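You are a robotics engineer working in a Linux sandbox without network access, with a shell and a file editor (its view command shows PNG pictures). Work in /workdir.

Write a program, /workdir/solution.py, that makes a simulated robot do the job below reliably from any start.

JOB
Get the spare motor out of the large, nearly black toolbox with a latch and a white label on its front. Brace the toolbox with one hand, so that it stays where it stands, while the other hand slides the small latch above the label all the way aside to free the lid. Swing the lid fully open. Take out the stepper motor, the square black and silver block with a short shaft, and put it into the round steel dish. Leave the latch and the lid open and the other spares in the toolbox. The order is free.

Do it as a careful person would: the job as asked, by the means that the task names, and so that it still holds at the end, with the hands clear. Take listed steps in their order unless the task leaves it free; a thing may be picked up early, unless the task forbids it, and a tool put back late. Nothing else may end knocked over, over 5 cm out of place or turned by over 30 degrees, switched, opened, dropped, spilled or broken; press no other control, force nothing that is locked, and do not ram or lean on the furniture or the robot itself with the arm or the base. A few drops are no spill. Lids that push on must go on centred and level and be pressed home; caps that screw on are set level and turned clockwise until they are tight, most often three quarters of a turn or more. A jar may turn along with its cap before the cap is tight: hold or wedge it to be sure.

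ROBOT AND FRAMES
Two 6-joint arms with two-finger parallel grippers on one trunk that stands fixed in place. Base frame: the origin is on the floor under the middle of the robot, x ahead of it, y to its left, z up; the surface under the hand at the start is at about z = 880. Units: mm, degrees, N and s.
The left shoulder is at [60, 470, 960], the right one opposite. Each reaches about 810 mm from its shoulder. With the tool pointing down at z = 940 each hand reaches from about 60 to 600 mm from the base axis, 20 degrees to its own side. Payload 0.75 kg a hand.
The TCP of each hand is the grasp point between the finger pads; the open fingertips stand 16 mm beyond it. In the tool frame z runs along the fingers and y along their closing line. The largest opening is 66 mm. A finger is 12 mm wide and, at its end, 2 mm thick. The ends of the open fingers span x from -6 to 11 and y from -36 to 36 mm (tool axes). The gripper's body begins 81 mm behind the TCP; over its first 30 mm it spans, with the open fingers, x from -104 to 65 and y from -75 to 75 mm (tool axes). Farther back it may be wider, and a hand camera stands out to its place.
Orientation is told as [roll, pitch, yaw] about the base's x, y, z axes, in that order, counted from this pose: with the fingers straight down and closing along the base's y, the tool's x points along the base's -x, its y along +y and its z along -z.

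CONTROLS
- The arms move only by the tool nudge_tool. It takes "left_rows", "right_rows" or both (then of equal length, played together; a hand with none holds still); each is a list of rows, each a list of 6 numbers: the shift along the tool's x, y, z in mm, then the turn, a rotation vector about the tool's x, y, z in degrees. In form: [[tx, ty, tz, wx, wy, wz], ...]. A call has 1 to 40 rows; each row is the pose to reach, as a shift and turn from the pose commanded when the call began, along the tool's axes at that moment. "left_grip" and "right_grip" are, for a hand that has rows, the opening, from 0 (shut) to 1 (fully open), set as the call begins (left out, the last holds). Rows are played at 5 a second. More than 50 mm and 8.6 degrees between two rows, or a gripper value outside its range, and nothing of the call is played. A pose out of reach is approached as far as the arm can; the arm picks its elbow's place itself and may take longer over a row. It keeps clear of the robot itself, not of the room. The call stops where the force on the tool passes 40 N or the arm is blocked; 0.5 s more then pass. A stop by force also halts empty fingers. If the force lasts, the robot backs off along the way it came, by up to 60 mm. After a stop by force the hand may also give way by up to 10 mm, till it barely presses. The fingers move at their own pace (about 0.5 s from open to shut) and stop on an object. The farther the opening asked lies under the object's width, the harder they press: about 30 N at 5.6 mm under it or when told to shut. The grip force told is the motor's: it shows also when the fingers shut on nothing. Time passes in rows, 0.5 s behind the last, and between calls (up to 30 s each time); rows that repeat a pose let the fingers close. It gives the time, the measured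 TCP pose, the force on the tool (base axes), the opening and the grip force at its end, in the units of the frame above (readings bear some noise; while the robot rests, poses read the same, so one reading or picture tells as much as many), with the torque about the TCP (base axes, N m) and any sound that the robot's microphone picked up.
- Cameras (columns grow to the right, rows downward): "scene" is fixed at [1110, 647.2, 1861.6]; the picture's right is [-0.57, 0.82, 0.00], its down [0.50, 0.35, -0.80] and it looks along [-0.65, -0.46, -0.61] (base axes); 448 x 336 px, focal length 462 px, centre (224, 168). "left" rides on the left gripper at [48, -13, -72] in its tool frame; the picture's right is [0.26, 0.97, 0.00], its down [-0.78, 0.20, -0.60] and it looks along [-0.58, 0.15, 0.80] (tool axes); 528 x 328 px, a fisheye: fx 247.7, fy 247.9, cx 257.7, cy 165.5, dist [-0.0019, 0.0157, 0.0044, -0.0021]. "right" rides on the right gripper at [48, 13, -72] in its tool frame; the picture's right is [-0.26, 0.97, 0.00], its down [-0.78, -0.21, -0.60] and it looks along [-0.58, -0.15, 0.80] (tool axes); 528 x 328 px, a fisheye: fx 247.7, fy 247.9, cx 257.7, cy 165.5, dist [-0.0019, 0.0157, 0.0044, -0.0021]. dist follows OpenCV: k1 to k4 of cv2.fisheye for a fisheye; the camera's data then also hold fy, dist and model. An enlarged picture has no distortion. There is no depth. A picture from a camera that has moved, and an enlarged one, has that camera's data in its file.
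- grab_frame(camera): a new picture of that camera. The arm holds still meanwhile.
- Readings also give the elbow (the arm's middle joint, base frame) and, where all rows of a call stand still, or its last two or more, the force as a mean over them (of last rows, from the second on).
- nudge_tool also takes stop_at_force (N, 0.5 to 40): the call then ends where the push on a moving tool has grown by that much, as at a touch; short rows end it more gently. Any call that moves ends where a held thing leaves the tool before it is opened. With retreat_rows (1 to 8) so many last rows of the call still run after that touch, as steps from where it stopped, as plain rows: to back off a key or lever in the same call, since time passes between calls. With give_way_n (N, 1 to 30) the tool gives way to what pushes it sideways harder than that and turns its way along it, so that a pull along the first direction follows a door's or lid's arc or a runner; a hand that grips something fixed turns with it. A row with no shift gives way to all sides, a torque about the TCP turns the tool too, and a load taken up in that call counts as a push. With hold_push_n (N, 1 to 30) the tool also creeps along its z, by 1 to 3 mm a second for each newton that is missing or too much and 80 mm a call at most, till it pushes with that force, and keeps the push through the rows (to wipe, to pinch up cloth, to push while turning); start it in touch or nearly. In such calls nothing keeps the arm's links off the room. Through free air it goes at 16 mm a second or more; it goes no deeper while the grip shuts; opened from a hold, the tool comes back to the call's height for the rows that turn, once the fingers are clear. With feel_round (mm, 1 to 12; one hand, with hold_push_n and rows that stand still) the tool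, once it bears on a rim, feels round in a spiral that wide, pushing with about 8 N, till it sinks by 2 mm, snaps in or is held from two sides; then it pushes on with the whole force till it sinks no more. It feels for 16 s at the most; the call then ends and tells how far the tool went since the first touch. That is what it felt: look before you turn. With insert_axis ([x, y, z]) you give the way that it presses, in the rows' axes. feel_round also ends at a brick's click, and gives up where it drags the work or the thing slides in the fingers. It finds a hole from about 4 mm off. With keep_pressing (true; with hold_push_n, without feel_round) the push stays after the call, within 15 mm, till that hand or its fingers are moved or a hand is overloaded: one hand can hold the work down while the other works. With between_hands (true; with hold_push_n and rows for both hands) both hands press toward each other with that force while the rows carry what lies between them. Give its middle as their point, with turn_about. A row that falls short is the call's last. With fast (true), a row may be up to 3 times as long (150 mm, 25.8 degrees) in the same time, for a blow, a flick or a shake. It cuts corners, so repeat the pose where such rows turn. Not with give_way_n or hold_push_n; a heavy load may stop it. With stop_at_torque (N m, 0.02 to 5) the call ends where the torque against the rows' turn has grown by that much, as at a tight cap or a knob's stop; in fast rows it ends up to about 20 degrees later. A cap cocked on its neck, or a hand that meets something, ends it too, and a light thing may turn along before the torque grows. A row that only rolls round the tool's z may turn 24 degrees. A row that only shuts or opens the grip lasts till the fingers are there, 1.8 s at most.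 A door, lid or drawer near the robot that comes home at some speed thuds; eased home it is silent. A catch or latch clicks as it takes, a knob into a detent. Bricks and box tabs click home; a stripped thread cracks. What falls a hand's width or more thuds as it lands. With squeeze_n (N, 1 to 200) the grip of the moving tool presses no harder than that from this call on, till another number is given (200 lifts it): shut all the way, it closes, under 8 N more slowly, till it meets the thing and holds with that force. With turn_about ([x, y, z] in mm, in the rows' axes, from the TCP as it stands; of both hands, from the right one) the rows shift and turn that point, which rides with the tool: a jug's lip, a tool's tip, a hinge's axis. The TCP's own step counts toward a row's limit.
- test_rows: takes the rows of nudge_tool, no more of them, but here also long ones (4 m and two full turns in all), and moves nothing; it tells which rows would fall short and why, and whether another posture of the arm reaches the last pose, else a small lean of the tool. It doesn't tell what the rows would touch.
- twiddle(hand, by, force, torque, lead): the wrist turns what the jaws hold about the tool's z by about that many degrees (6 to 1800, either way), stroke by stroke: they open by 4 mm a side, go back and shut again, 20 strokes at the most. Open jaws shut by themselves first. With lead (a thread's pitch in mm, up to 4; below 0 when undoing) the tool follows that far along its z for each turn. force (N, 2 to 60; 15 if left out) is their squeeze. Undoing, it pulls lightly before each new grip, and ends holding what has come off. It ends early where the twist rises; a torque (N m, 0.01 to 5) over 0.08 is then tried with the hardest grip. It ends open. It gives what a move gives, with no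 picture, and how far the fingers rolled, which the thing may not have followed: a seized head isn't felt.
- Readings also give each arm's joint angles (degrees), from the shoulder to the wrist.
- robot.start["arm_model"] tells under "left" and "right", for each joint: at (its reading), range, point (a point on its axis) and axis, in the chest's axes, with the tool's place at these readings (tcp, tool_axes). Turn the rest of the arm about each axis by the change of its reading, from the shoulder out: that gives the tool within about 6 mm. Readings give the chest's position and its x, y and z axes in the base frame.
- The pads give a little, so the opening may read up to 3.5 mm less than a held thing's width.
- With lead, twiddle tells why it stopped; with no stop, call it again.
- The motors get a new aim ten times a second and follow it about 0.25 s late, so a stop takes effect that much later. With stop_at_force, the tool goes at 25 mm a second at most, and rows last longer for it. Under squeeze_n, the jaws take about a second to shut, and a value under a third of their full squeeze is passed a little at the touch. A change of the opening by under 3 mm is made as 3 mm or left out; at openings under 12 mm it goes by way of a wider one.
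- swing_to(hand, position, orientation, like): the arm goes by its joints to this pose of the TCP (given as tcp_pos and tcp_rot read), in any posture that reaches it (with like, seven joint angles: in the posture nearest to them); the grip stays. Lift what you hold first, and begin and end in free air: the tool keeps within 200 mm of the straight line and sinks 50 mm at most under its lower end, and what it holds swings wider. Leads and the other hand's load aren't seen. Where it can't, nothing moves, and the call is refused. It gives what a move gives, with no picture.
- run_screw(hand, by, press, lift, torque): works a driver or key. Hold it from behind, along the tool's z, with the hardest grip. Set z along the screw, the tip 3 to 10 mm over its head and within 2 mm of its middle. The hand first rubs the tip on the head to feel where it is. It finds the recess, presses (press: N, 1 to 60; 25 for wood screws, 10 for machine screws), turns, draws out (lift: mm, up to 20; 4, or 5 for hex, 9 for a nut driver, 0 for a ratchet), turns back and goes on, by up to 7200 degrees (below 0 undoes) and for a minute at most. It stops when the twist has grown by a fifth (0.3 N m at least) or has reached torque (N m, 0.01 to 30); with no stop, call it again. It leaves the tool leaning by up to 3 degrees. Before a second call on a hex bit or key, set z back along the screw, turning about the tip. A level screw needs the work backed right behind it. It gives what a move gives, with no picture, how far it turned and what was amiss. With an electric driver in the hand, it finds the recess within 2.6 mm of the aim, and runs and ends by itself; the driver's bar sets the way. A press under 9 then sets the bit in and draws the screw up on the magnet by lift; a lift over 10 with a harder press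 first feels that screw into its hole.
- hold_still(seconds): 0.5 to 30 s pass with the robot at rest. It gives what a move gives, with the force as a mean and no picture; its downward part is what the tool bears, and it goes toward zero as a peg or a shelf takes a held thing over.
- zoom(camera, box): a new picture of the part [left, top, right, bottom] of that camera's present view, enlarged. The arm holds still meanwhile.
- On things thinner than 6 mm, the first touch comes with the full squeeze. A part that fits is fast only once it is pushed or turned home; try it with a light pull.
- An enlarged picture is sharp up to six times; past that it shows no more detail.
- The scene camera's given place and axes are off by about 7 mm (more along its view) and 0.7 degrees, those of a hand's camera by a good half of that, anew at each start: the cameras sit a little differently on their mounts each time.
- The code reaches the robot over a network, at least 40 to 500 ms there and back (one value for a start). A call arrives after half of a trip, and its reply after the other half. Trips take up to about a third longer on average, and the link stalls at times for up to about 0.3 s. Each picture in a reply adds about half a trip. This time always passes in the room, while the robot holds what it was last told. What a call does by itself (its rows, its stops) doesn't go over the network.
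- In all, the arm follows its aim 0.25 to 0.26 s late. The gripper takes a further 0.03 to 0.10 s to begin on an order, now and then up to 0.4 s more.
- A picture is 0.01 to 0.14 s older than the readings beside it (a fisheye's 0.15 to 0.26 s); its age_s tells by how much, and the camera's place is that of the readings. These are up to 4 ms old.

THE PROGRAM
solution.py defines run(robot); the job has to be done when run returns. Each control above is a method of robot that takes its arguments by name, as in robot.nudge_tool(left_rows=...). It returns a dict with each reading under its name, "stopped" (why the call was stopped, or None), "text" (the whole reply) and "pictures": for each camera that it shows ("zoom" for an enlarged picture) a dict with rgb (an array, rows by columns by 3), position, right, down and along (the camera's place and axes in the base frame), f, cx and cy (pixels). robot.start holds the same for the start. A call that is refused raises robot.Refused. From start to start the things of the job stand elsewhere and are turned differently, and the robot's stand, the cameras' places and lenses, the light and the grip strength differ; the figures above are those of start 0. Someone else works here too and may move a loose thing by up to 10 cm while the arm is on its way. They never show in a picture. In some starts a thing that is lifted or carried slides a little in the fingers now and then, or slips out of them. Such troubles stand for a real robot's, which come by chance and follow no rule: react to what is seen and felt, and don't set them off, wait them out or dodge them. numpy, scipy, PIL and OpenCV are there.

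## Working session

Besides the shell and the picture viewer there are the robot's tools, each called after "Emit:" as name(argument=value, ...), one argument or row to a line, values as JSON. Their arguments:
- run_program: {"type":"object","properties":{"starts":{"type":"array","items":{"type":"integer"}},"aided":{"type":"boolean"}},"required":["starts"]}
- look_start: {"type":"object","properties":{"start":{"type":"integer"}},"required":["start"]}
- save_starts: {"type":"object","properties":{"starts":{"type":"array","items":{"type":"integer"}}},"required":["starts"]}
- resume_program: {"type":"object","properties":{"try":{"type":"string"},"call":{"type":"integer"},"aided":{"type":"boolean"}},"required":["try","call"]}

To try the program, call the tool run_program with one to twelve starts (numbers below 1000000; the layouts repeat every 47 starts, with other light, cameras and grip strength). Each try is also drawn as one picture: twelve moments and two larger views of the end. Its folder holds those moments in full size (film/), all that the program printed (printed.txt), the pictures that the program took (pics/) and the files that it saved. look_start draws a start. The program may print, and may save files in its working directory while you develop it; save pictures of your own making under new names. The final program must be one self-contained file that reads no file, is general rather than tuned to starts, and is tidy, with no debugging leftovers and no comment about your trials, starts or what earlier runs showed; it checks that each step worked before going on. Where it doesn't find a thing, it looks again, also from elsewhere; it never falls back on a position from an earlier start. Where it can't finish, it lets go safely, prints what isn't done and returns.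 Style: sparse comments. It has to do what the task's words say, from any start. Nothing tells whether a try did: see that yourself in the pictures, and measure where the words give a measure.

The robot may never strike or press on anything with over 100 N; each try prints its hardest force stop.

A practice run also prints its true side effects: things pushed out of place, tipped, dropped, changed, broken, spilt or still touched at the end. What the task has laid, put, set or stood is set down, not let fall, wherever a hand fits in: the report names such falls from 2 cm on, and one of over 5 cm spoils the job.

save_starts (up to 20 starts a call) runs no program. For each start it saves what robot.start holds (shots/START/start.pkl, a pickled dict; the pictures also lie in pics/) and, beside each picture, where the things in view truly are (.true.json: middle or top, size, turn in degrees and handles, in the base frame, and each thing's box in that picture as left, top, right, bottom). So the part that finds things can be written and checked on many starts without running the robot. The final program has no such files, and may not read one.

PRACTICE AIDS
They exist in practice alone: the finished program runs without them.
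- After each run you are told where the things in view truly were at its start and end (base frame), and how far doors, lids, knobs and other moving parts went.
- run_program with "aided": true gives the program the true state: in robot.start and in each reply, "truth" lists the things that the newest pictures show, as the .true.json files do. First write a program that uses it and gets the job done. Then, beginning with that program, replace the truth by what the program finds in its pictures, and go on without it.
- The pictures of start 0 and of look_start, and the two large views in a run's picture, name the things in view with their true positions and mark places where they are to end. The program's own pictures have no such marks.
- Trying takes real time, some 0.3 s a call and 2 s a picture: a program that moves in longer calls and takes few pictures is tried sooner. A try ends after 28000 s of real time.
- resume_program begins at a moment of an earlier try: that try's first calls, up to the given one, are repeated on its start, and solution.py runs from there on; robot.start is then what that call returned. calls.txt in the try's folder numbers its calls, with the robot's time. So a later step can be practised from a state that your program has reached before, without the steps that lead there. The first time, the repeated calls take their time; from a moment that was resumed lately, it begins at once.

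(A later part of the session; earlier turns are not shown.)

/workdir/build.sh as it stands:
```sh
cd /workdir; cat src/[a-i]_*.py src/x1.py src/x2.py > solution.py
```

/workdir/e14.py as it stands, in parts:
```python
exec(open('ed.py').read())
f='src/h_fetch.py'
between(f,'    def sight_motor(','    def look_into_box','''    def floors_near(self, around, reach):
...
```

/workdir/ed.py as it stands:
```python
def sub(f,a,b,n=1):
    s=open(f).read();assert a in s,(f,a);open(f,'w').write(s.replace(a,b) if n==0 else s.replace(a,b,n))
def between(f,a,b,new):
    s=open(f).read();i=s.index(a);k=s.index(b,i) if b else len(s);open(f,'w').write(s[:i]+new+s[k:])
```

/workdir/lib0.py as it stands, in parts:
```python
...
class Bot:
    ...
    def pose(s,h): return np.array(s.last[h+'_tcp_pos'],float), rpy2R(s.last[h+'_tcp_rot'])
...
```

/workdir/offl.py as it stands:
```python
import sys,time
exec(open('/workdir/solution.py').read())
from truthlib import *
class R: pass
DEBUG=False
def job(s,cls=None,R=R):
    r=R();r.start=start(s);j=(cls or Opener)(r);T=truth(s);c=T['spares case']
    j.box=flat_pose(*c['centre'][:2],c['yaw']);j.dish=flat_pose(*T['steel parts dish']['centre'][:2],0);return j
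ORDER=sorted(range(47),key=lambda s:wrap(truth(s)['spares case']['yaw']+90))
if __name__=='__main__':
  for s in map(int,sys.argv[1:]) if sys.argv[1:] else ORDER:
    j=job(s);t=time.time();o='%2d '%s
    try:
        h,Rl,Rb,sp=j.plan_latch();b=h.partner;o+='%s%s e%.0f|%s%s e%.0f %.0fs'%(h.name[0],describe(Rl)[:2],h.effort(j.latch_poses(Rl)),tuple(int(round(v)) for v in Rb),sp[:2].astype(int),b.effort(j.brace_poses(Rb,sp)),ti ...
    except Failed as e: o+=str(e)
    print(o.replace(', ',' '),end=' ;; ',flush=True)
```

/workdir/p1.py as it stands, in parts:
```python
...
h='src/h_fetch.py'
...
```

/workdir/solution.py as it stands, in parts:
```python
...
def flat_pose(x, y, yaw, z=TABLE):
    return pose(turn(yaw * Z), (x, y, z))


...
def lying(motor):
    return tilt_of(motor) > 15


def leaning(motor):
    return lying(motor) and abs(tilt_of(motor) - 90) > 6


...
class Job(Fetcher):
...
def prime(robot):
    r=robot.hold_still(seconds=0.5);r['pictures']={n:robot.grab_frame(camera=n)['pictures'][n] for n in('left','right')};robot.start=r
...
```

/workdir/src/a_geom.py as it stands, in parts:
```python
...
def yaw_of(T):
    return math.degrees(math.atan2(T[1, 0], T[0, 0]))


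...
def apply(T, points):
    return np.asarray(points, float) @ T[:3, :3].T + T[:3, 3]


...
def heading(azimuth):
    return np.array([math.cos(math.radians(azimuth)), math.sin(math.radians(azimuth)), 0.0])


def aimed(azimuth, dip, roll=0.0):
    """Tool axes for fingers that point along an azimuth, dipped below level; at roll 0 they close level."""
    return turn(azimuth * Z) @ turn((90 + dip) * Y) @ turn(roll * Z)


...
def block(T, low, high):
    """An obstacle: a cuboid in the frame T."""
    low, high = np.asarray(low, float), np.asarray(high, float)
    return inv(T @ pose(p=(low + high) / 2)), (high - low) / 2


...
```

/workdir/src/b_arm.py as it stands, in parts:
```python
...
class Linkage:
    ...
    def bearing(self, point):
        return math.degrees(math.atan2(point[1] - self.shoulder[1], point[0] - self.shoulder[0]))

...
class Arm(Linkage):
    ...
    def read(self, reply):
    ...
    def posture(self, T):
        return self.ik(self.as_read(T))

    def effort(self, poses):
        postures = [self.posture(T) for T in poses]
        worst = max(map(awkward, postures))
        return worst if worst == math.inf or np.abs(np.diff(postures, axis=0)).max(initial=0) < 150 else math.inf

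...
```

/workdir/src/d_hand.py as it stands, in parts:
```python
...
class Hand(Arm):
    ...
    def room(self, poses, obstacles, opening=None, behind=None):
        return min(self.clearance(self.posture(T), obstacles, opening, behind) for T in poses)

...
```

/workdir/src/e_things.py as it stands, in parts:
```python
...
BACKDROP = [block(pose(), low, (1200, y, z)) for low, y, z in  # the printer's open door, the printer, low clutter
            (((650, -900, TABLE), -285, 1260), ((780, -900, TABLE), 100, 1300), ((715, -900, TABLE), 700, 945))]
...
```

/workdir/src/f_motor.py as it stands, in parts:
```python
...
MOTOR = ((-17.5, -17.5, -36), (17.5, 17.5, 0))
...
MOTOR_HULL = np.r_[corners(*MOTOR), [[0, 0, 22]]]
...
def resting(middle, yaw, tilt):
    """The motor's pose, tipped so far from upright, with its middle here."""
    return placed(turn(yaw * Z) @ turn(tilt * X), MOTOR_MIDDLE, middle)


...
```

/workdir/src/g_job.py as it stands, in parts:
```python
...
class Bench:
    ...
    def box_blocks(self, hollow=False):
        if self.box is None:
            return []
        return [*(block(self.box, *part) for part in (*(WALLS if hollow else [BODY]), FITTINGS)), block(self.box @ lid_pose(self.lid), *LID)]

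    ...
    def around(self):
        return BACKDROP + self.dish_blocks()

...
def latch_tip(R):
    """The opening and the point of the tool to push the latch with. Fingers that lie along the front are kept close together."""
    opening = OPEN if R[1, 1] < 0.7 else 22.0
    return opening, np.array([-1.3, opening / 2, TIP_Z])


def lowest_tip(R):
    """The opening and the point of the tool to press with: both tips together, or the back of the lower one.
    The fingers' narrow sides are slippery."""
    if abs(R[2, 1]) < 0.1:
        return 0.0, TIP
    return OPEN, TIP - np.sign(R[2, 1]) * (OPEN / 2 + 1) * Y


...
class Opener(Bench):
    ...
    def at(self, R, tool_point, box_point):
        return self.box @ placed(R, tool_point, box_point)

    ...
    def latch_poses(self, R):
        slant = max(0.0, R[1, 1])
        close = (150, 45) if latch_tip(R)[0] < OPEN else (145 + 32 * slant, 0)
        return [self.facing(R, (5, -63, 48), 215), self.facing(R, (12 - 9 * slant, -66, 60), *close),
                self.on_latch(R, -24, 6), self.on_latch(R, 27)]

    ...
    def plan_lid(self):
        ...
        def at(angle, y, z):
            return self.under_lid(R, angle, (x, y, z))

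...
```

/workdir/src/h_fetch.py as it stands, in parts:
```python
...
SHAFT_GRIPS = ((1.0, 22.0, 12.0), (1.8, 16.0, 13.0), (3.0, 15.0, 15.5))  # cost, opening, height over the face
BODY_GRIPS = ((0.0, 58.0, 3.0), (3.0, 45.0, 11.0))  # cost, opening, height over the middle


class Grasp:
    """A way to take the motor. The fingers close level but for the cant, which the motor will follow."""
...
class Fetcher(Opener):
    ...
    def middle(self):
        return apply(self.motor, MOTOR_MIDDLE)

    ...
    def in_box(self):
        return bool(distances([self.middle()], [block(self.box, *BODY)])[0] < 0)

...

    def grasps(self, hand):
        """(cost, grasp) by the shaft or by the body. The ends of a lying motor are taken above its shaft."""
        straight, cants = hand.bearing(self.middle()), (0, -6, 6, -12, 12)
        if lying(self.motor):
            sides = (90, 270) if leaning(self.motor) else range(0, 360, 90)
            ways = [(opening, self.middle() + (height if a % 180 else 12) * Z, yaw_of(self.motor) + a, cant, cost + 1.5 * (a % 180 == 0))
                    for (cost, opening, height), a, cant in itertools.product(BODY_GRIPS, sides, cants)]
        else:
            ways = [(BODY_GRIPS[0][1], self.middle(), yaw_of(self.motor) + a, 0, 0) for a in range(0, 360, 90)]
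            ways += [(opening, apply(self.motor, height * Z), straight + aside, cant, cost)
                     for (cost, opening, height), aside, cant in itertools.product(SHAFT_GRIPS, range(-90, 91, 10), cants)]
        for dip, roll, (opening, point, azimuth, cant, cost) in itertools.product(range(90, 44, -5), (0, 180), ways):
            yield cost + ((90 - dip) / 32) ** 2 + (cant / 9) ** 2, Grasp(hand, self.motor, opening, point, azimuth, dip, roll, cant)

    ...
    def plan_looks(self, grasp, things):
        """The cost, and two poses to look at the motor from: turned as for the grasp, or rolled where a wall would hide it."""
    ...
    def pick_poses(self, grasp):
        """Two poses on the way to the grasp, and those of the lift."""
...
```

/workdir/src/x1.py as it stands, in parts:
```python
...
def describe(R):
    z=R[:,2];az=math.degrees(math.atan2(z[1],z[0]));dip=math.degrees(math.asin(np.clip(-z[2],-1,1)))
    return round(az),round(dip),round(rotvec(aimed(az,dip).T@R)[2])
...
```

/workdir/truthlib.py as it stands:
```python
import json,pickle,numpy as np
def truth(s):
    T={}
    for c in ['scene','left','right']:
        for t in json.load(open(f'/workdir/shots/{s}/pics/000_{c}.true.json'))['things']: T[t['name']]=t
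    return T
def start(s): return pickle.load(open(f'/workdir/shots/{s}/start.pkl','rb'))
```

View /workdir/m.png

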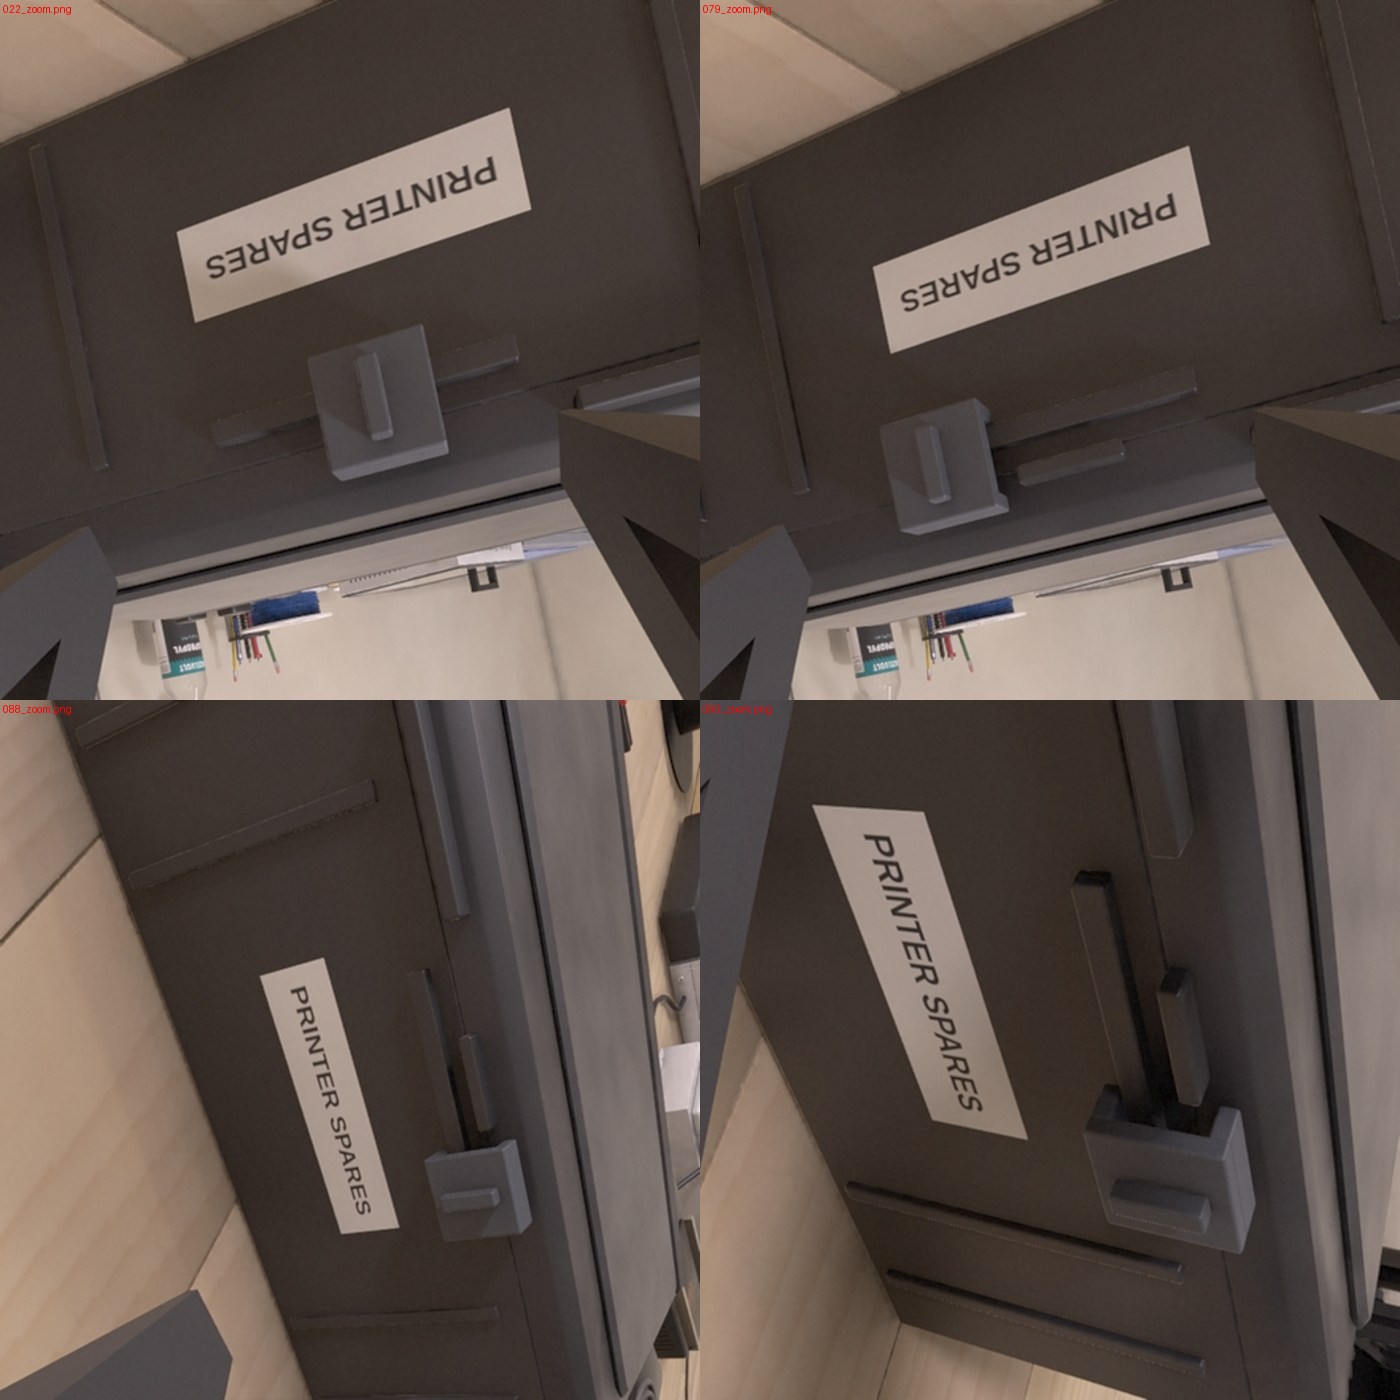

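```bash
cd /workdir && cat > t94.py <<'EOF'
exec(open('offl.py').read().split("if __name__")[0])
exec(open('src/x1.py').read().split('TRUTH={}')[0]);DEBUG=False
j=job(43,Fetcher);h=j.right;b=j.left
for az in range(36,87,7):
    print(az,[ '%.1f/%.0f'%(h.effort(j.latch_poses(aimed(az,d))),h.room(j.latch_poses(aimed(az,d)),j.around(),latch_tip(aimed(az,d))[0])) if h.effort(j.latch_poses(aimed(az,d)))<1e9 else '-' for d in (12,18,25,31,37,44)])
for spot in ((-99,46),(-99,54),(-80,54),(-50,54),(0,54)):
    sp=np.array([*spot,105.]);st=b.bearing(apply(j.box,sp))-yaw_of(j.box)
    for roll in (0,180,90,-90):
        o=[]
        for dip in (8,12,16,20,24):
            R_=aimed(st,dip,roll);q=b.posture(j.at(R_,lowest_tip(R_)[1],sp));o.append('-' if q is None else '%d:%.0f/%.0f/%.0f'%(dip,q[2],q[4],q[5]))
        print(spot,roll,*o)
j.lid=0
try: hh,Rl,x=j.plan_lid();print('lid',hh.name,describe(Rl),x)
except Failed as e: print(e)
EOF
python3 t94.py
```

```text
36 ['0.0/-7', '0.0/-9', '0.0/-12', '0.0/-15', '0.0/-19', '0.0/-23']
43 ['0.0/-20', '0.0/-22', '0.0/-25', '0.0/-27', '0.0/-30', '0.0/-33']
50 ['0.0/-55', '0.0/-56', '0.0/-58', '0.0/-59', '0.1/-61', '0.5/-64']
57 ['0.2/-67', '0.2/-68', '0.4/-69', '0.7/-70', '1.3/-70', '5.6/-70']
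64 ['5.1/-78', '7.1/-78', '12.9/-78', '24.7/-78', '-', '-']
71 ['-', '-', '-', '-', '-', '-']
78 ['-', '-', '-', '-', '-', '-']
85 ['-', '-', '-', '-', '-', '-']
(-99, 46) 0 8:42/2/-180 12:38/6/-0 16:33/14/-0 20:24/23/-0 -
(-99, 46) 180 8:43/3/0 12:40/4/180 16:36/11/180 20:29/20/180 -
(-99, 46) 90 8:35/4/-85 12:28/14/-88 - - -
(-99, 46) -90 8:35/4/85 12:28/14/88 - - -
(-99, 54) 0 8:47/4/-180 12:44/3/-0 16:40/10/-0 20:34/19/-0 24:23/29/-0
(-99, 54) 180 8:48/5/0 12:46/1/180 16:42/8/180 20:37/16/-180 24:29/25/180
(-99, 54) 90 8:42/1/-75 12:36/10/-88 16:27/19/-89 - -
(-99, 54) -90 8:42/1/75 12:36/10/88 16:27/19/89 - -
(-80, 54) 0 8:46/3/180 12:43/3/0 16:38/11/0 20:31/20/0 24:18/32/0
(-80, 54) 180 8:47/5/-0 12:44/2/-180 16:41/9/-180 20:35/17/-180 24:26/27/-180
(-80, 54) 90 8:40/2/-80 12:34/11/-88 16:23/21/-89 - -
(-80, 54) -90 8:40/2/80 12:34/11/88 16:23/21/89 - -
(-50, 54) 0 8:43/2/-180 12:39/5/-0 16:34/13/-0 20:26/22/-0 -
(-50, 54) 180 8:44/3/0 12:41/3/180 16:37/11/180 20:31/19/180 24:17/31/180
(-50, 54) 90 8:36/4/-85 12:29/13/-88 - - -
(-50, 54) -90 8:36/4/85 12:29/13/88 - - -
(0, 54) 0 8:35/2/-0 12:30/10/-0 16:21/20/-0 - -
(0, 54) 180 8:36/0/180 12:32/8/-180 16:26/16/180 - -
(0, 54) 90 8:25/9/-88 - - - -
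(0, 54) -90 8:25/9/88 - - - -
lid right (42, 14, 90) -60
```

```bash
cd /workdir && cat > t95.py <<'EOF'
import glob,re
n=0
for f in sorted(glob.glob('runs/0[2-5]*/out.txt')):
    L=open(f).read().splitlines()
    n+=any(l.startswith('pick') for l in L)
    for i,l in enumerate(L):
        if l.startswith('Setback') and ('left the tool' in l or 'not in the fingers' in l):
            st=[m for m in L[:i] if m.startswith('== ')][-1][3:]
            nx=[m for m in L[i:] if m.startswith('  motor') and float(m.split()[1])>0.6]
            print(f[5:-8],st,l[9:26],'->',nx[0] if nx else None,'|',L[-1][:8])
print(n)
EOF
python3 t95.py
```

```text
024_start110 pick the motor is not  ->   motor 0.98 [-301.7   44.3   32.4] 37 | Not done
024_start111 pick the motor is not  ->   motor 0.98 [ 108.3 -136.    33.8] -15 | Done: th
029_start120 pick the motor is not  ->   motor 0.98 [-232.8  -63.    25.1] -26 | Done: th
037_start118 pick stopped in row 5  ->   motor 0.98 False [-77.3  -6.   40.4] -5 | Done: th
037_start125 pick the motor is not  ->   motor 0.98 False [-175.5  -87.    33.8] -18 | Done: th
037_start131 put the motor is not  ->   motor 0.71 True [-334.5  248.2   24.8] 20 | Not done
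038_start131 pick stopped in row 10 ->   motor 0.98 0 [-90.2  -4.4  37. ] -1 | Done: th
038_start131 pick stopped in row 5  ->   motor 0.97 1 [-266.2    5.5   30.1] 19 | Done: th
040_start139 put stopped in row 16 ->   motor 0.68 0 [-16.4 -36.   39.2] 0 | Not done
040_start142 pick stopped in row 5  ->   motor 0.98 0 [-84.6 -37.5  38. ] -3 | Done: th
040_start143 pick the motor is not  ->   motor 0.98 1 [-210.  -160.2   36.6] 17 | Done: th
040_start144 pick stopped in row 6  ->   motor 0.98 0 [-258.8  -76.9   41.3] 37 | Done: th
040_start146 pick stopped in row 9  ->   motor 0.98 0 [-78.9 -27.9  37.5] -4 | Done: th
041_start189 put stopped in row 7  ->   motor 0.98 1 [-177.1  241.    36.1] 9 | Done: th
041_start190 pick stopped in row 5  ->   motor 0.98 0 [-86.5 -14.9  38.1] -11 | Done: th
041_start190 pick the motor is not  ->   motor 0.89 1 [-199.5 -103.1   44.8] -12 | Done: th
041_start213 pick the motor is not  ->   motor 0.98 0 [-83.3 -20.9  39.2] 15 | Done: th
042_start259 pick the motor is not  ->   motor 0.84 0 [-178.5 -216.7   43.3] -4 | Done: th
043_start291 pick stopped in row 4  ->   motor 0.98 1 [-76.4   0.9  35.6] -8 | Done: th
043_start291 put stopped in row 9  ->   motor 0.72 90 [-361.9 -159.5   21.1] 28 | Done: th
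043_start311 pick the motor is not  ->   motor 0.92 0 [-91.5 -23.3  39.9] -11 | Done: th
043_start311 pick stopped in row 4  ->   motor 0.98 0 [-194.   -31.2   31.4] 32 | Done: th
043_start312 pick the motor is not  ->   motor 0.74 0 [-93.3 -19.9  34.7] 3 | Done: th
043_start316 pick stopped in row 6  ->   motor 0.98 0 [-78.5 -29.8  41.6] -1 | Done: th
044_start421 pick the motor is not  ->   motor 0.98 1 [-140.3 -190.8   30.4] -41 | Not done
044_start421 pick the motor is not  ->   motor 0.98 1 [-138.2 -198.    32.8] -43 | Not done
044_start421 pick the motor is not  ->   motor 0.98 1 [-139.9 -207.9   32.3] 32 | Not done
044_start421 pick stopped in row 4  ->   motor 0.98 0 [-142.3 -203.4   32. ] -45 | Not done
044_start421 pick stopped in row 2  ->   motor 0.98 1 [-142.3 -214.6   32.5] -43 | Not done
045_start479 pick the motor is not  ->   motor 0.98 1 [-168.3  -83.9   32.6] -41 | Done: th
046_start483 pick stopped in row 5  ->   motor 0.98 1 [-72.5 -39.5  46.4] -6 | Done: th
046_start484 pick stopped in row 8  ->   motor 0.98 0 [-78.7  -7.5  37.9] -2 | Done: th
046_start484 pick stopped in row 6  ->   motor 0.95 0 [-90.7  -2.   41.2] -16 | Done: th
046_start484 pick stopped in row 4  ->   motor 0.98 0 [-206.8 -143.3   37.8] -10 | Done: th
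047_start495 pick stopped in row 6  ->   motor 0.62 0 [-101.9  160.    46.9] -28 | Not done
047_start495 pick the motor is not  ->   motor 0.61 90 [-100.   -58.    20.9] 0 | Not done
047_start499 pick the motor is not  ->   motor 0.98 0 [-262.6   16.3   34.3] -40 | Done: th
047_start501 pick the motor is not  ->   motor 0.98 0 [-193.3   56.7   29.4] 20 | Done: th
047_start505 pick stopped in row 9  ->   motor 0.98 0 [-74.3 -22.1  39.1] -15 | Done: th
047_start505 pick stopped in row 6  ->   motor 0.98 0 [-70.4 -21.8  38.3] -10 | Done: th
131
```

```bash
cd /workdir && cat > t96.py <<'EOF'
exec(open('offl.py').read().split("if __name__")[0])
np.set_printoptions(suppress=True,precision=1)
rng=np.random.default_rng(int(sys.argv[1]));n=int(sys.argv[2])
def body(j,twists,cants,slides,grips):
    for (cost,op,height),a,cant,tw,sl,dip,roll in itertools.product(grips,range(0,360,90),cants,twists,slides,range(90,44,-5),(0,180)):
        az=yaw_of(j.motor)+a
        yield cost+(cant/9)**2+(tw/9)**2+(sl/6)**2+((90-dip)/32)**2+1.5*(a%180==0),(op+0.3*abs(tw),j.middle()+(height if a%180 else 12)*Z+sl*heading(az),az+tw,dip,roll,cant)
def shaft(j):
    for a,cant,tw,dip,roll in itertools.product((90,270),range(-24,25,8),(0,-10,10),range(90,44,-5),(0,180)):
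        yield (cant/12)**2+(tw/9)**2+((90-dip)/32)**2,(16+0.2*abs(tw),apply(j.motor,(0,0,16)),yaw_of(j.motor)+a+tw,dip,roll,cant)
def first(j,ways,things,own=[]):
    for c,hand,a in sorted([(c,h,a) for c,a in ways for h in j.hands],key=lambda o:o[0]):
        g=Grasp(hand,j.motor,*a)
        if hand.effort([g.pose])==math.inf or hand.room([g.pose],things+own,g.opening)<1: continue
        P=j.pick_poses(g)
        if hand.effort(P)<math.inf and hand.room(P,things,g.opening)>=1: return c
    return math.inf
res=[]
for it in range(n):
    s=int(rng.integers(47));j=job(s,Fetcher);j.lid=96
    while True:
        yaw=rng.uniform(0,360);x,y=rng.normal(-72,18),rng.normal(-8,24);m=resting(np.array([x,y,21.]),yaw,90);P=apply(m,MOTOR_HULL)
        if P[:,0].min()>-112 and P[:,0].max()<-7 and P[:,1].min()>-60 and P[:,1].max()<64: break
    j.motor=j.box@m;things=j.box_blocks(True)+BACKDROP
    old=first(j,body(j,(0,),(0,-6,6,-12,12),(0,),BODY_GRIPS),things)
    new=old if old<math.inf else first(j,body(j,(0,-10,10,-20,20),(0,-9,9,-18,18),(0,-8,8),BODY_GRIPS[1:]),things)
    sh=first(j,shaft(j),things,[block(j.motor,*MOTOR)])
    res.append([old,new,sh,min(old,sh),min(new,sh)]);print(s,round(x),round(y),round(yaw),np.array(res[-1][:3]),end='; ',flush=True)
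print('\n',np.isfinite(res).mean(0)*100)
EOF
(timeout 570 python3 t96.py 1 30 > o1.txt &  timeout 570 python3 t96.py 2 30 > o2.txt; wait); cat o1.txt o2.txt
```

```text
22 -64 -21 112 [inf 6.8 inf]; 24 -65 -1 147 [3.5 3.5 inf]; 40 -85 -12 194 [inf inf inf]; 35 -61 -7 109 [4.9 4.9 inf]; 18 -77 -8 73 [inf inf inf]; 18 -49 16 101 [inf 7.3 inf]; 35 -60 -20 330 [3.1 3.1 inf]; 45 -69 -5 165 [4.8 4.8 inf]; 36 -73 -31 213 [inf inf inf]; 40 -70 -7 183 [inf 5.3 inf]; 2 -56 0 295 [4.5 4.5 inf]; 6 -59 -20 69 [4.6 4.6 inf]; 22 -56 -8 308 [inf inf inf]; 3 -78 -7 170 [inf 8.5 inf]; 39 -68 10 77 [6.3 6.3 inf]; 30 -67 21 347 [4.9 4.9 0.4]; 16 -58 -2 152 [3.4 3.4 inf]; 42 -80 11 319 [inf inf inf]; 31 -64 13 114 [4.7 4.7 inf]; 36 -74 -14 143 [inf 5.9 0.4]; 26 -74 -7 38 [inf inf inf]; 19 -66 -24 261 [ 5.  5. inf]; 41 -60 21 228 [inf 5.9 inf]; 40 -74 -25 88 [inf 8.5 inf]; 42 -57 -7 275 [4.7 4.7 inf]; 12 -85 3 135 [inf 10. inf]; 26 -81 -16 113 [ inf 11.5  inf]; 21 -79 -1 350 [ inf 10.2  inf]; 32 -78 -31 215 [inf inf inf]; 35 -92 -34 180 [inf inf  4.]; 
 [40.  73.3 10.  46.7 76.7]
39 -51 -16 216 [inf inf inf]; 12 -67 -21 20 [4.8 4.8 inf]; 14 -78 -27 54 [inf inf inf]; 26 -74 5 152 [ inf 12.2  inf]; 40 -66 2 184 [4.9 4.9 inf]; 32 -70 18 73 [inf 8.5 inf]; 23 -67 -12 232 [5.2 5.2 inf]; 39 -40 -26 321 [inf inf inf]; 20 -55 -14 249 [inf 9.5 inf]; 23 -70 16 301 [5.2 5.2 inf]; 36 -76 -12 62 [6.5 6.5 inf]; 27 -45 -8 181 [3.5 3.5 inf]; 2 -88 -3 4 [5.2 5.2 1.9]; 26 -87 26 353 [inf inf 5.3]; 11 -65 14 103 [5.1 5.1 inf]; 2 -38 -33 277 [inf 9.8 inf]; 4 -58 -7 221 [inf 5.8 inf]; 21 -73 -12 223 [inf inf inf]; 28 -60 24 318 [2.2 2.2 inf]; 37 -62 -19 69 [ 5.  5. inf]; 23 -68 -17 74 [6.3 6.3 inf]; 4 -41 -15 340 [inf 5.8 inf]; 28 -64 -29 251 [5.2 5.2 inf]; 16 -72 -16 212 [inf inf inf]; 14 -60 -10 87 [4.9 4.9 0.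 ]; 41 -86 -13 205 [inf inf inf]; 4 -76 -14 350 [inf  7. inf]; 34 -60 -3 152 [inf inf inf]; 3 -66 -29 55 [inf inf inf]; 44 -76 29 5 [inf inf 1.8]; 
 [43.3 66.7 13.3 50.  73.3]
```

```bash
cd /workdir && cat > e25.py <<'EOF'
exec(open('ed.py').read())
f='src/h_fetch.py'
between(f,"    def grasps(self, hand):","        else:\n            ways = [(BODY_GRIPS[0][1]",
'''    def lying_holds(self):
        """The ends of a lying motor are taken above its shaft. Between walls the fingers may come askew and off its middle."""
        sides = (90, 270) if leaning(self.motor) else range(0, 360, 90)
        holds = list(itertools.product(BODY_GRIPS, sides, CANTS, [0], [0]))
        if self.in_box():
            holds += itertools.product(BODY_GRIPS[1:], sides, range(-18, 19, 9), range(-20, 21, 10), (0, -8, 8))
        for (cost, opening, height), side, cant, skew, off in holds:
            azimuth, by_ends = yaw_of(self.motor) + side, side % 180 == 0
            point = self.middle() + (12 if by_ends else height) * Z + off * heading(azimuth)
            yield opening + 0.3 * abs(skew), point, azimuth + skew, cant, cost + 1.5 * by_ends + (skew / 9) ** 2 + (off / 6) ** 2

    def grasps(self, hand):
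        """(cost, grasp) by the shaft or by the body."""
        if lying(self.motor):
            ways = self.lying_holds()
''')
sub(f,"""            ways += [(opening, apply(self.motor, height * Z), straight + aside, cant, cost)
                     for (cost, opening, height), aside, cant in itertools.product(SHAFT_GRIPS, range(-90, 91, 10), cants)]""",
"""            ways += [(opening, apply(self.motor, height * Z), hand.bearing(self.middle()) + aside, cant, cost)
                     for (cost, opening, height), aside, cant in itertools.product(SHAFT_GRIPS, range(-90, 91, 10), CANTS)]""")
sub(f,"# cost, opening, height over the middle\n","# cost, opening, height over the middle\nCANTS = (0, -6, 6, -12, 12)\n")
EOF
python3 e25.py; sh build.sh; cat >> solution.py <<'EOF'

old_run=run
def run(robot):
    prime(robot)
    old=Job.__init__
    def init(self,robot):
        old(self,robot);self.unlatched=True;self.lid_tries=1;self.lid=96
    Job.__init__=init;old_run(robot)
EOF
cat src/y1.py | head -30; sed -n 116,123p runs/062_start643/calls.txt
```

```text
def run(robot):
    import io,contextlib,traceback
    buf=io.StringIO()
    with contextlib.redirect_stdout(buf):
        try: go(robot)
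        except Exception as e: traceback.print_exc(file=buf);err=repr(e)
        else: err='ok'
        finally: dump()
    open('out.txt','w').write(buf.getvalue());print(err)
def case(robot):
    r=robot.grab_frame(camera='scene');c=[t for t in r['truth'] if t['name']=='spares case'][0];return flat_pose(*c['centre'][:2],c['yaw'])
def go(robot):
    global JOB
    j=JOB=Opener(robot);j.box=case(robot);D=[]
    for h,p in ((j.right,(560,-330,TABLE)),(j.right,(430,-330,TABLE))):
      h.opening=0.;p=np.array(p);out=heading(h.bearing(p));side=np.cross(Z,out)
      for dip,way,Ns,st in ((43,out,(0,8,16,22),7),(72,side,(0,7,14),14)):
        if dip==43 and p[0]<500: continue
        on=placed(aimed(h.bearing(p),dip),TIP,p)
        j.go(h,shifted(on,50*Z));h.touch_down(on,25);on=h.tool
        for N in Ns:
          try:
            for sg,k in [(1,k) for k in(1,2,3)]+[(-1,k) for k in (2,1,0,-1,-2,-3)]+[(1,k) for k in(-2,-1,0)]:
                q0=h.q;h.move(shifted(on,k*st*way+(N==0)*12*Z),pace=5,load=h.give(h.q,TIP)@(-N*Z))
                D.append((p[0],dip,N,sg,k,q0)+LOG[-1][1:])
          except Stopped as e: print('stop',dip,N)
        h.drive([h.q]*2,0);h.move(shifted(h.tool,50*Z))
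    import pickle;pickle.dump(D,open('D.pkl','wb'))
116 197.3 s nudge_tool
117 198.7 s nudge_tool
118 200.3 s nudge_tool
119 201.4 s nudge_tool
120 208.7 s nudge_tool
121 212.1 s nudge_tool
122 215.1 s nudge_tool
123 215.3 s zoom
```

Emit:
resume_program(
  try="062_start643",
  call=122,
  aided=true,
)

```text
start 643: the program ran to its end; ended at 661 s after 282 calls; force stops 1, the hardest at 40 N; side effects: spare motor was dropped, not set down; stepper motor was let fall 7 cm into its place; picture: runs/063_start643/film.png
truly, at the start (base frame, mm): spares case middle [492.0, -154.0, 924.0], turned -28.0 degrees; spares case latch middle [459.0, -217.0, 965.0], slid to 0.0 (shut 0.0, open 26.0); spares case lid middle [493.0, -152.0, 977.0], turned to -0.0 degrees (shut 0.0, open 96.0); steel parts dish middle [361.0, 178.0, 901.0], turned 15.0 degrees; glass wash jar middle [540.0, 570.0, 925.0], turned -90.0 degrees; frame corner screw middle [520.0, 325.0, 902.0], turned to -0.0 degrees (shut 0.0, open 1440.0); frame corner middle [551.0, 303.0, 889.0], turned -90.0 degrees
truly, at the end (base frame, mm): spares case middle [493.0, -149.0, 924.0], turned -26.0 degrees; spares case latch middle [485.0, -224.0, 965.0], slid to 26.0 (shut 0.0, open 26.0); spares case lid middle [531.0, -73.0, 1034.0], turned to 95.4 degrees (shut 0.0, open 96.0); stepper motor middle [453.0, -94.0, 900.0], turned -51.0 degrees; steel parts dish middle [361.0, 178.0, 901.0], turned 15.0 degrees; glass wash jar middle [540.0, 570.0, 925.0], turned -90.0 degrees; frame corner screw middle [520.0, 325.0, 902.0], turned to -0.0 degrees (shut 0.0, open 1440.0); frame corner middle [551.0, 303.0, 889.0], turned -90.0 degrees; small blower housing middle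 [456.0, -155.0, 888.0], turned -34.0 degrees
truly, parts that move: spares case latch slides from 0 (shut) to 26 (open) mm: 0 at the start, 0 to 26 on the way, 26 at the end; spares case lid turns from 0 (shut) to 96 (open) degrees: -0 at the start, -0 to 96 on the way, 95.4 at the end; frame corner screw turns from 0 (shut) to 1440 (open) degrees: -0 at the start, -0 to -0 on the way, -0 at the end; printer door turns from 0 (shut) to 100 (open) degrees: 57.1 at the start, 57.1 to 57.1 on the way, 57.1 at the end; printer menu dial turns from 0 (shut) to 240 (open) degrees: 0 at the start, 0 to 0 on the way, 0 at the end; side camera turns from -40 (shut) to 40 (open) degrees: -0 at the start, -0 to -0 on the way, -0 at the end; left belt tension knob turns from 0 (shut) to 180 (open) degrees: 180 at the start, 180 to 180 on the way, 180 at the end
Setback: did not find the motor|Setback: found no way to the latch with the toolbox braced|Setback: found no way to the latch with the toolbox braced|Setback: found no way to the latch with the toolbox braced|Setback: found no way to the latch with the toolbox braced|Setback: found no way to the latch with the toolbox braced|Setback: found no way to the latch with the toolbox braced|Setback: found no way to the latch with the toolbox braced|Setback: found no way to the latch with the toolbox braced|Setback: found no way to the latch with the toolbox braced|Not done: the latch is not aside; the lid is not fully open; the motor is not in the dish
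```

```bash
cd /workdir && cut -c1-170 runs/063_start643/out.txt | head -90
```

```text
== survey
calib right [-2.  -2.7  1.5] [0.84 0.97]
calib right [-0.  -0.1  0. ] [1.   0.92]
calib left [ 0.   1.5 -0.2] [0.5  0.61]
calib left [-0.1  1.5 -0.1] [1. 1.]
  sight right [0.65, 0.64, 0.54, 0.6, 0.62, 0.53] [82, 64, 14, 49, 54, 54] ([537.0, -50.0, 888.0], 143)
  sight left [0.52, 0.52, 0.54, 0.54, 0.6, 0.64] [19, 29, 32, 54, 31, 32] ([518.0, -113.0, 862.0], 156)
  label 0.6 1 lid 96.0
  dish right 0.79 [342. 181. 884.]
  dish left 0.66 [373. 206. 865.]
SURVEY box [538. -52.] 143 dish [357. 193.] lid 96.0
== seek
  outline 0.17
Setback: did not find the motor
== survey
  sight right [0.41, 0.53, 0.57, 0.58, 0.69, 0.6] [16, 10, 12, 31, 64, 57] ([490.0, -138.0, 849.0], 153)
  sight left [0.54, 0.52, 0.54, 0.51, 0.59, 0.67] [21, 33, 33, -4, 32, 62] ([519.0, -113.0, 861.0], 156)
  label -0.9 2 lid 0
  sight None [0.37, 0.39, 0.39, 0.47, 0.58, 0.66] [-75, -64, -61, 18, 43, 44] ([489.0, -160.0, 886.0], 153)
  label -1.5 3 lid 0
  sight right [0.5, 0.53, 0.51, 0.55, 0.63, 0.71] [6, 12, -2, 2, 62, 50] ([500.0, -132.0, 840.0], 152)
  sight left [0.48, 0.49, 0.49, 0.4, 0.62, 0.62] [1, 5, 5, 61, 47, 39] ([521.0, -106.0, 862.0], 157)
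  label -2.7 5 lid 0
  sight right [0.68, 0.68, 0.69, 0.62, 0.65, 0.91] [23, 3, 12, 6, 28, 67] ([479.0, -142.0, 868.0], 154)
  sight left [0.52, 0.51, 0.55, 0.6, 0.6, 0.7] [-33, -29, -11, 50, 59, 67] ([528.0, -127.0, 841.0], 157)
  label -3.2 7 lid 0
  sight right [0.61, 0.59, 0.69, 0.65, 0.73, 0.85] [15, 12, 32, 52, 74, 85] ([487.0, -131.0, 861.0], 153)
  sight left [0.54, 0.53, 0.53, 0.51, 0.57, 0.66] [28, 28, 25, 22, 37, 37] ([509.0, -117.0, 848.0], 156)
  label -4.2 9 lid 0
  dish right 0.81 [345. 184. 894.]
  dish left 0.72 [359. 207. 870.]
SURVEY box [ 501. -148.] 155 dish [352. 196.] lid 0
Setback: found no way to the latch with the toolbox braced
== survey
  sight right [0.4, 0.5, 0.57, 0.56, 0.68, 0.61] [-4, 4, 13, 29, 63, 55] ([491.0, -139.0, 848.0], 153)
  sight left [0.53, 0.52, 0.52, 0.5, 0.6, 0.66] [24, 33, 32, -1, 34, 34] ([518.0, -112.0, 863.0], 156)
  label -0.9 2 lid 0
  sight None [0.38, 0.39, 0.39, 0.47, 0.59, 0.67] [-69, -61, -52, 18, 45, 47] ([489.0, -160.0, 886.0], 153)
  label -1.4 3 lid 0
  sight right [0.7, 0.53, 0.53, 0.57, 0.63, 0.72] [7, 9, 1, 5, 63, 36] ([499.0, -132.0, 840.0], 152)
  sight left [0.49, 0.5, 0.5, 0.52, 0.6, 0.62] [1, 5, 5, -3, 31, 39] ([520.0, -107.0, 861.0], 156)
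  label -2.7 5 lid 0
  sight right [0.71, 0.7, 0.72, 0.65, 0.64, 0.9] [31, 8, 17, 7, 29, 66] ([480.0, -142.0, 868.0], 154)
  sight left [0.51, 0.51, 0.56, 0.61, 0.61, 0.74] [-36, -29, -11, 52, 61, 71] ([528.0, -126.0, 841.0], 157)
  label -3.2 7 lid 0
  sight right [0.56, 0.61, 0.68, 0.68, 0.72, 0.86] [6, 17, 29, 47, 72, 89] ([487.0, -131.0, 862.0], 153)
  sight left [0.55, 0.54, 0.52, 0.51, 0.58, 0.66] [28, 28, 23, 22, 37, 37] ([509.0, -116.0, 849.0], 156)
  label -4.2 9 lid 0
  dish right 0.82 [345. 185. 894.]
  dish left 0.71 [358. 208. 872.]
SURVEY box [ 500. -146.] 155 dish [352. 197.] lid 0
Setback: found no way to the latch with the toolbox braced
== survey
  sight right [0.54, 0.56, 0.54, 0.5, 0.63, 0.71] [12, 14, 26, 14, 67, 48] ([498.0, -131.0, 841.0], 152)
  sight left [0.49, 0.5, 0.51, 0.6, 0.61, 0.63] [0, 2, 5, 23, 32, 41] ([520.0, -107.0, 861.0], 157)
  label -1.1 2 lid 0
  sight None [0.43, 0.43, 0.43, 0.48, 0.65, 0.73] [-76, -72, -61, 14, 52, 55] ([490.0, -164.0, 883.0], 153)
  label -1.7 3 lid 0
  sight right [0.69, 0.68, 0.69, 0.61, 0.69, 0.91] [27, 8, 15, 7, 32, 68] ([483.0, -141.0, 856.0], 154)
  sight left [0.53, 0.52, 0.56, 0.61, 0.61, 0.73] [-32, -27, -10, 51, 60, 67] ([529.0, -127.0, 842.0], 156)
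  label -2.3 5 lid 0
  sight right [0.59, 0.62, 0.69, 0.68, 0.71, 0.87] [4, 16, 30, 46, 73, 88] ([487.0, -131.0, 861.0], 153)
  sight left [0.55, 0.54, 0.54, 0.5, 0.58, 0.66] [28, 28, 24, 21, 37, 37] ([509.0, -117.0, 849.0], 156)
  label -3.3 7 lid 0
  sight right [0.42, 0.54, 0.57, 0.56, 0.7, 0.61] [2, 8, 13, 32, 65, 58] ([491.0, -139.0, 848.0], 153)
  sight left [0.52, 0.51, 0.53, 0.5, 0.6, 0.65] [21, 33, 34, -4, 34, 34] ([518.0, -112.0, 862.0], 156)
  label -4.2 9 lid 0
  dish right 0.78 [342. 181. 884.]
  dish left 0.79 [379. 200. 851.]
SURVEY box [ 500. -148.] 154 dish [360. 190.] lid 0
Setback: found no way to the latch with the toolbox braced
== survey
  sight right [0.54, 0.54, 0.52, 0.5, 0.64, 0.7] [13, 1, 26, -5, 67, 50] ([499.0, -131.0, 840.0], 153)
  sight left [0.51, 0.51, 0.51, 0.51, 0.61, 0.65] [-1, 4, 4, -4, 33, 42] ([530.0, -130.0, 830.0], 157)
  label -1.2 2 lid 0
  sight None [0.42, 0.43, 0.43, 0.48, 0.65, 0.72] [-76, -72, -61, 5, 52, 54] ([490.0, -164.0, 883.0], 153)
  label -1.7 3 lid 0
  sight right [0.7, 0.68, 0.71, 0.6, 0.65, 0.91] [27, 5, 15, 5, 30, 67] ([483.0, -141.0, 856.0], 154)
  sight left [0.52, 0.51, 0.56, 0.59, 0.62, 0.71] [-36, -28, -12, 51, 59, 66] ([527.0, -126.0, 841.0], 157)
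  label -2.3 5 lid 0
  sight right [0.64, 0.61, 0.68, 0.66, 0.71, 0.85] [31, 16, 31, 54, 73, 87] ([488.0, -131.0, 861.0], 153)
  sight left [0.55, 0.54, 0.52, 0.5, 0.58, 0.66] [29, 28, 23, 19, 37, 37] ([510.0, -116.0, 850.0], 156)
  label -3.3 7 lid 0
  sight right [0.41, 0.5, 0.56, 0.59, 0.69, 0.62] [3, 9, 14, 45, 62, 58] ([491.0, -138.0, 848.0], 153)
  sight left [0.53, 0.52, 0.53, 0.5, 0.6, 0.65] [22, 37, 33, -2, 35, 32] ([518.0, -112.0, 862.0], 156)
  label -4.2 9 lid 0
  dish right 0.79 [342. 182. 883.]
  dish left 0.81 [377. 202. 857.]
SURVEY box [ 500. -147.] 154 dish [359. 192.] lid 0
Setback: found no way to the latch with the toolbox braced
```

```bash
cd /workdir && cat > src/y7.py <<'EOF'

old_run=run
def run(robot):
    prime(robot)
    old=Job.__init__
    def init(self,robot):
        old(self,robot);self.unlatched=True;self.lid_tries=1;self.lid=96;self.box=flat_pose(493,-149,-26)
    Job.__init__=init;old_run(robot)
SETBACKS=4
EOF
sh build.sh; cat src/y7.py >> solution.py
```

```text
(no output)
```

Emit:
resume_program(
  try="062_start643",
  call=122,
  aided=true,
)

```text
start 643: the program ran to its end; ended at 372 s after 79 calls; force stops 0; side effects: spare motor was dropped, not set down; stepper motor was let fall 7 cm into its place; picture: runs/064_start643/film.png
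truly, at the start (base frame, mm): spares case middle [492.0, -154.0, 924.0], turned -28.0 degrees; spares case latch middle [459.0, -217.0, 965.0], slid to 0.0 (shut 0.0, open 26.0); spares case lid middle [493.0, -152.0, 977.0], turned to -0.0 degrees (shut 0.0, open 96.0); steel parts dish middle [361.0, 178.0, 901.0], turned 15.0 degrees; glass wash jar middle [540.0, 570.0, 925.0], turned -90.0 degrees; frame corner screw middle [520.0, 325.0, 902.0], turned to -0.0 degrees (shut 0.0, open 1440.0); frame corner middle [551.0, 303.0, 889.0], turned -90.0 degrees
truly, at the end (base frame, mm): spares case middle [493.0, -149.0, 924.0], turned -26.0 degrees; spares case lid middle [531.0, -73.0, 1034.0], turned to 95.4 degrees (shut 0.0, open 96.0); stepper motor middle [453.0, -94.0, 900.0], turned -51.0 degrees; steel parts dish middle [361.0, 178.0, 901.0], turned 15.0 degrees; glass wash jar middle [540.0, 570.0, 925.0], turned -90.0 degrees; frame corner screw middle [520.0, 325.0, 902.0], turned to -0.0 degrees (shut 0.0, open 1440.0); frame corner middle [551.0, 303.0, 889.0], turned -90.0 degrees; small blower housing middle [456.0, -155.0, 888.0], turned -34.0 degrees
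truly, parts that move: spares case latch slides from 0 (shut) to 26 (open) mm: 0 at the start, 0 to 26 on the way, 26 at the end; spares case lid turns from 0 (shut) to 96 (open) degrees: -0 at the start, -0 to 95.4 on the way, 95.4 at the end; frame corner screw turns from 0 (shut) to 1440 (open) degrees: -0 at the start, -0 to -0 on the way, -0 at the end; printer door turns from 0 (shut) to 100 (open) degrees: 57.1 at the start, 57.1 to 57.1 on the way, 57.1 at the end; side camera turns from -40 (shut) to 40 (open) degrees: -0 at the start, -0 to -0 on the way, -0 at the end; left belt tension knob turns from 0 (shut) to 180 (open) degrees: 180 at the start, 180 to 180 on the way, 180 at the end
Setback: found no way to take the motor|Setback: found no way to take the motor|Setback: found no way to take the motor|Setback: did not find the motor|Setback: found no way to take the motor|Not done: the motor is not in the dish
```

```bash
cd /workdir && cut -c1-170 runs/064_start643/out.txt | grep -v "sight\|calib" | head -90
```

```text
== survey
  label 0.9 2 lid 96.0
  dish right 0.77 [342. 180. 884.]
  dish left 0.8 [379. 200. 851.]
SURVEY box [ 502. -147.] -25 dish [360. 190.] lid 96.0
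== seek
  outline 0.67
  anchor right [ 9.3  3.1 -5.9] [-1.2 -1.4  1.7] 11 3
  motor 0.76 90 [-66.   20.8  21.8] 155
  body 0.74 [-65.6  21.   39. ]
Setback: found no way to take the motor
== survey
  label 0.9 2 lid 96.0
  dish right 0.78 [341. 180. 884.]
  dish left 0.78 [379. 200. 851.]
SURVEY box [ 502. -148.] -25 dish [360. 190.] lid 96.0
== seek
  outline 0.65
  anchor right [ 9.5  2.4 -5.8] [-0.9 -1.3  1.7] 11 2
  motor 0.76 90 [-66.   21.5  22. ] 155
  body 0.74 [-65.7  21.2  39. ]
Setback: found no way to take the motor
== survey
  label 0.9 2 lid 96.0
  dish right 0.77 [342. 181. 884.]
  dish left 0.79 [376. 202. 857.]
SURVEY box [ 502. -148.] -25 dish [359. 192.] lid 96.0
== seek
  outline 0.65
  anchor right [ 8.7  2.9 -4.5] [-1.3 -1.6  1.7] 10 3
  motor 0.76 90 [-65.9  21.6  22.7] 155
  body 0.71 [-65.8  21.1  39. ]
Setback: found no way to take the motor
== survey
  label 0.6 2 lid 96.0
  dish right 0.81 [340. 181. 884.]
  dish left 0.84 [374. 204. 862.]
SURVEY box [ 505. -146.] -25 dish [357. 193.] lid 96.0
== seek
  outline 0.77
  anchor right [13.8  3.3  1.5] [-1.5 -1.8  1.6] 14 3
  motor 0.18 0 [-130.8   37.3   14.9] 6
  outline 0.68
  anchor right [-0.2  3.8  2.1] [-0.9 -0.3  0.8] 17 4
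  motor 0.42 0 [-15.1   9.8  15.5] 0
Setback: did not find the motor
== survey
  label 0.7 2 lid 96.0
  dish right 0.78 [340. 181. 884.]
  dish left 0.77 [374. 204. 861.]
SURVEY box [ 505. -145.] -25 dish [357. 193.] lid 96.0
== seek
  outline 0.64
  anchor right [11.8  6.1 -4.6] [-1.5 -1.7  1.6] 14 3
  motor 0.84 90 [-65.8  21.4  22. ] 155
  body 0.72 [-65.3  21.3  39. ]
Setback: found no way to take the motor
Not done: the motor is not in the dish
```

```bash
cd /workdir && sh build.sh && cat > t91.py <<'EOF'
exec(open('offl.py').read().split("if __name__")[0])
np.set_printoptions(suppress=True,precision=1)
j=job(32,Fetcher);j.lid=96;j.box=flat_pose(502,-147,-25)
j.motor=j.box@resting(np.array([-65.7,21.2,21.]),155,90)
things=j.box_blocks(True)+BACKDROP;names=['endL','endR','front','back','div','fit','lid']
things[0]=block(j.box,(-135,-63,0),(-112,67,88));things[2]=block(j.box,(-115,-80,0),(115,-60,88))
out=[]
for hand in j.hands[:1]:
    for c,g in j.grasps(hand):
        e=hand.effort([g.pose])
        if e<math.inf:
            out.append((hand.room([g.pose],things,g.opening),c,e,g))
for r,c,e,g in sorted(out,key=lambda o:-o[0])[:14]:
    h=g.hand;P=j.pick_poses(g)
    print(h.name,round(r,1),round(c,1),round(e,1),g.opening,describe(j.box[:3,:3].T@g.pose[:3,:3]),g.dip,g.roll,{n:round(h.room([g.pose],[b],g.opening)) for n,b in zip(names,things) if h.room([g.pose],[b],g.opening)<9},'eff',round(h.effort(P),1),[round(h.room([p],things,g.opening)) if h.posture(p) is not None else None for p in P],round(j.plan_looks(g,things)[0],1))
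EOF
python3 t91.py
```

```text
right 0.9 9.8 0.0 51.0 (135, 70, 180) 70 180 {'endL': 8, 'front': 5, 'back': 5, 'div': 1, 'fit': 2, 'lid': 5} eff 0.0 [36, 12, 7, 16, 20, 32] 0.0
right 0.6 10.1 0.1 48.0 (137, 69, -120) 80 180 {'endL': 4, 'front': 7, 'div': 1, 'fit': 5} eff 0.5 [36, 11, 7, 15, 30, 45] 0.1
right 0.5 10.9 0.0 51.0 (116, 73, -150) 75 180 {'endL': 3, 'div': 1, 'lid': 7} eff 0.1 [36, 12, 7, 18, 22, 29] 0.0
right 0.5 7.0 0.0 48.0 (114, 73, -30) 75 0 {'endL': 1, 'front': 5, 'back': 5, 'fit': 0, 'lid': 2} eff 0.0 [29, 9, 4, 13, 17, 27] 0.0
right 0.2 8.6 0.0 48.0 (103, 77, 138) 80 180 {'endL': 6, 'front': 4, 'back': 9, 'fit': 0, 'lid': 4} eff 0.0 [31, 9, 6, 15, 19, 28] 0.0
right 0.2 8.6 0.0 48.0 (103, 77, -42) 80 0 {'endL': 4, 'front': 5, 'back': 6, 'fit': 2, 'lid': 0} eff 0.1 [20, 9, 2, 11, 15, 26] 0.0
right 0.0 6.8 0.0 48.0 (103, 77, 138) 80 180 {'endL': 0, 'front': 7, 'back': 6, 'fit': 0, 'lid': 1} eff 0.0 [31, 10, 3, 12, 16, 26] 0.0
right -0.1 10.2 0.0 48.0 (126, 67, -131) 75 180 {'endL': 2, 'front': 2, 'div': 2, 'fit': 0} eff 0.2 [35, 8, 6, 15, 31, 53] 0.1
right -0.1 12.3 0.0 51.0 (93, 77, 138) 80 180 {'endL': 0, 'front': 4, 'div': 7, 'fit': 3} eff 0.0 [33, 9, 6, 21, 24, 32] 0.0
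right -0.1 9.0 0.0 51.0 (127, 77, -138) 80 180 {'endL': 0, 'div': 4, 'lid': 6} eff 0.1 [35, 12, 5, 15, 21, 34] 0.0
right -0.3 8.1 0.0 48.0 (145, 65, 0) 65 0 {'front': 3, 'back': 5, 'div': 0, 'fit': 3, 'lid': 0} eff 0.2 [34, 7, 2, 11, 15, 28] 0.1
right -0.5 8.6 0.0 48.0 (119, 63, -140) 70 180 {'endL': 3, 'front': 0, 'div': 0, 'fit': 1} eff 0.1 [29, 6, 6, 18, 32, 48] 0.0
right -0.5 7.7 0.0 45.0 (130, 68, -23) 70 0 {'front': 1, 'fit': -1, 'lid': 4} eff 0.1 [30, 4, 5, 15, 18, 28] 0.0
right -0.5 7.4 0.0 45.0 (113, 77, 138) 80 180 {'front': 6, 'back': 8, 'fit': 0, 'lid': -1} eff 0.2 [24, 8, 1, 11, 14, 25] 0.0
```

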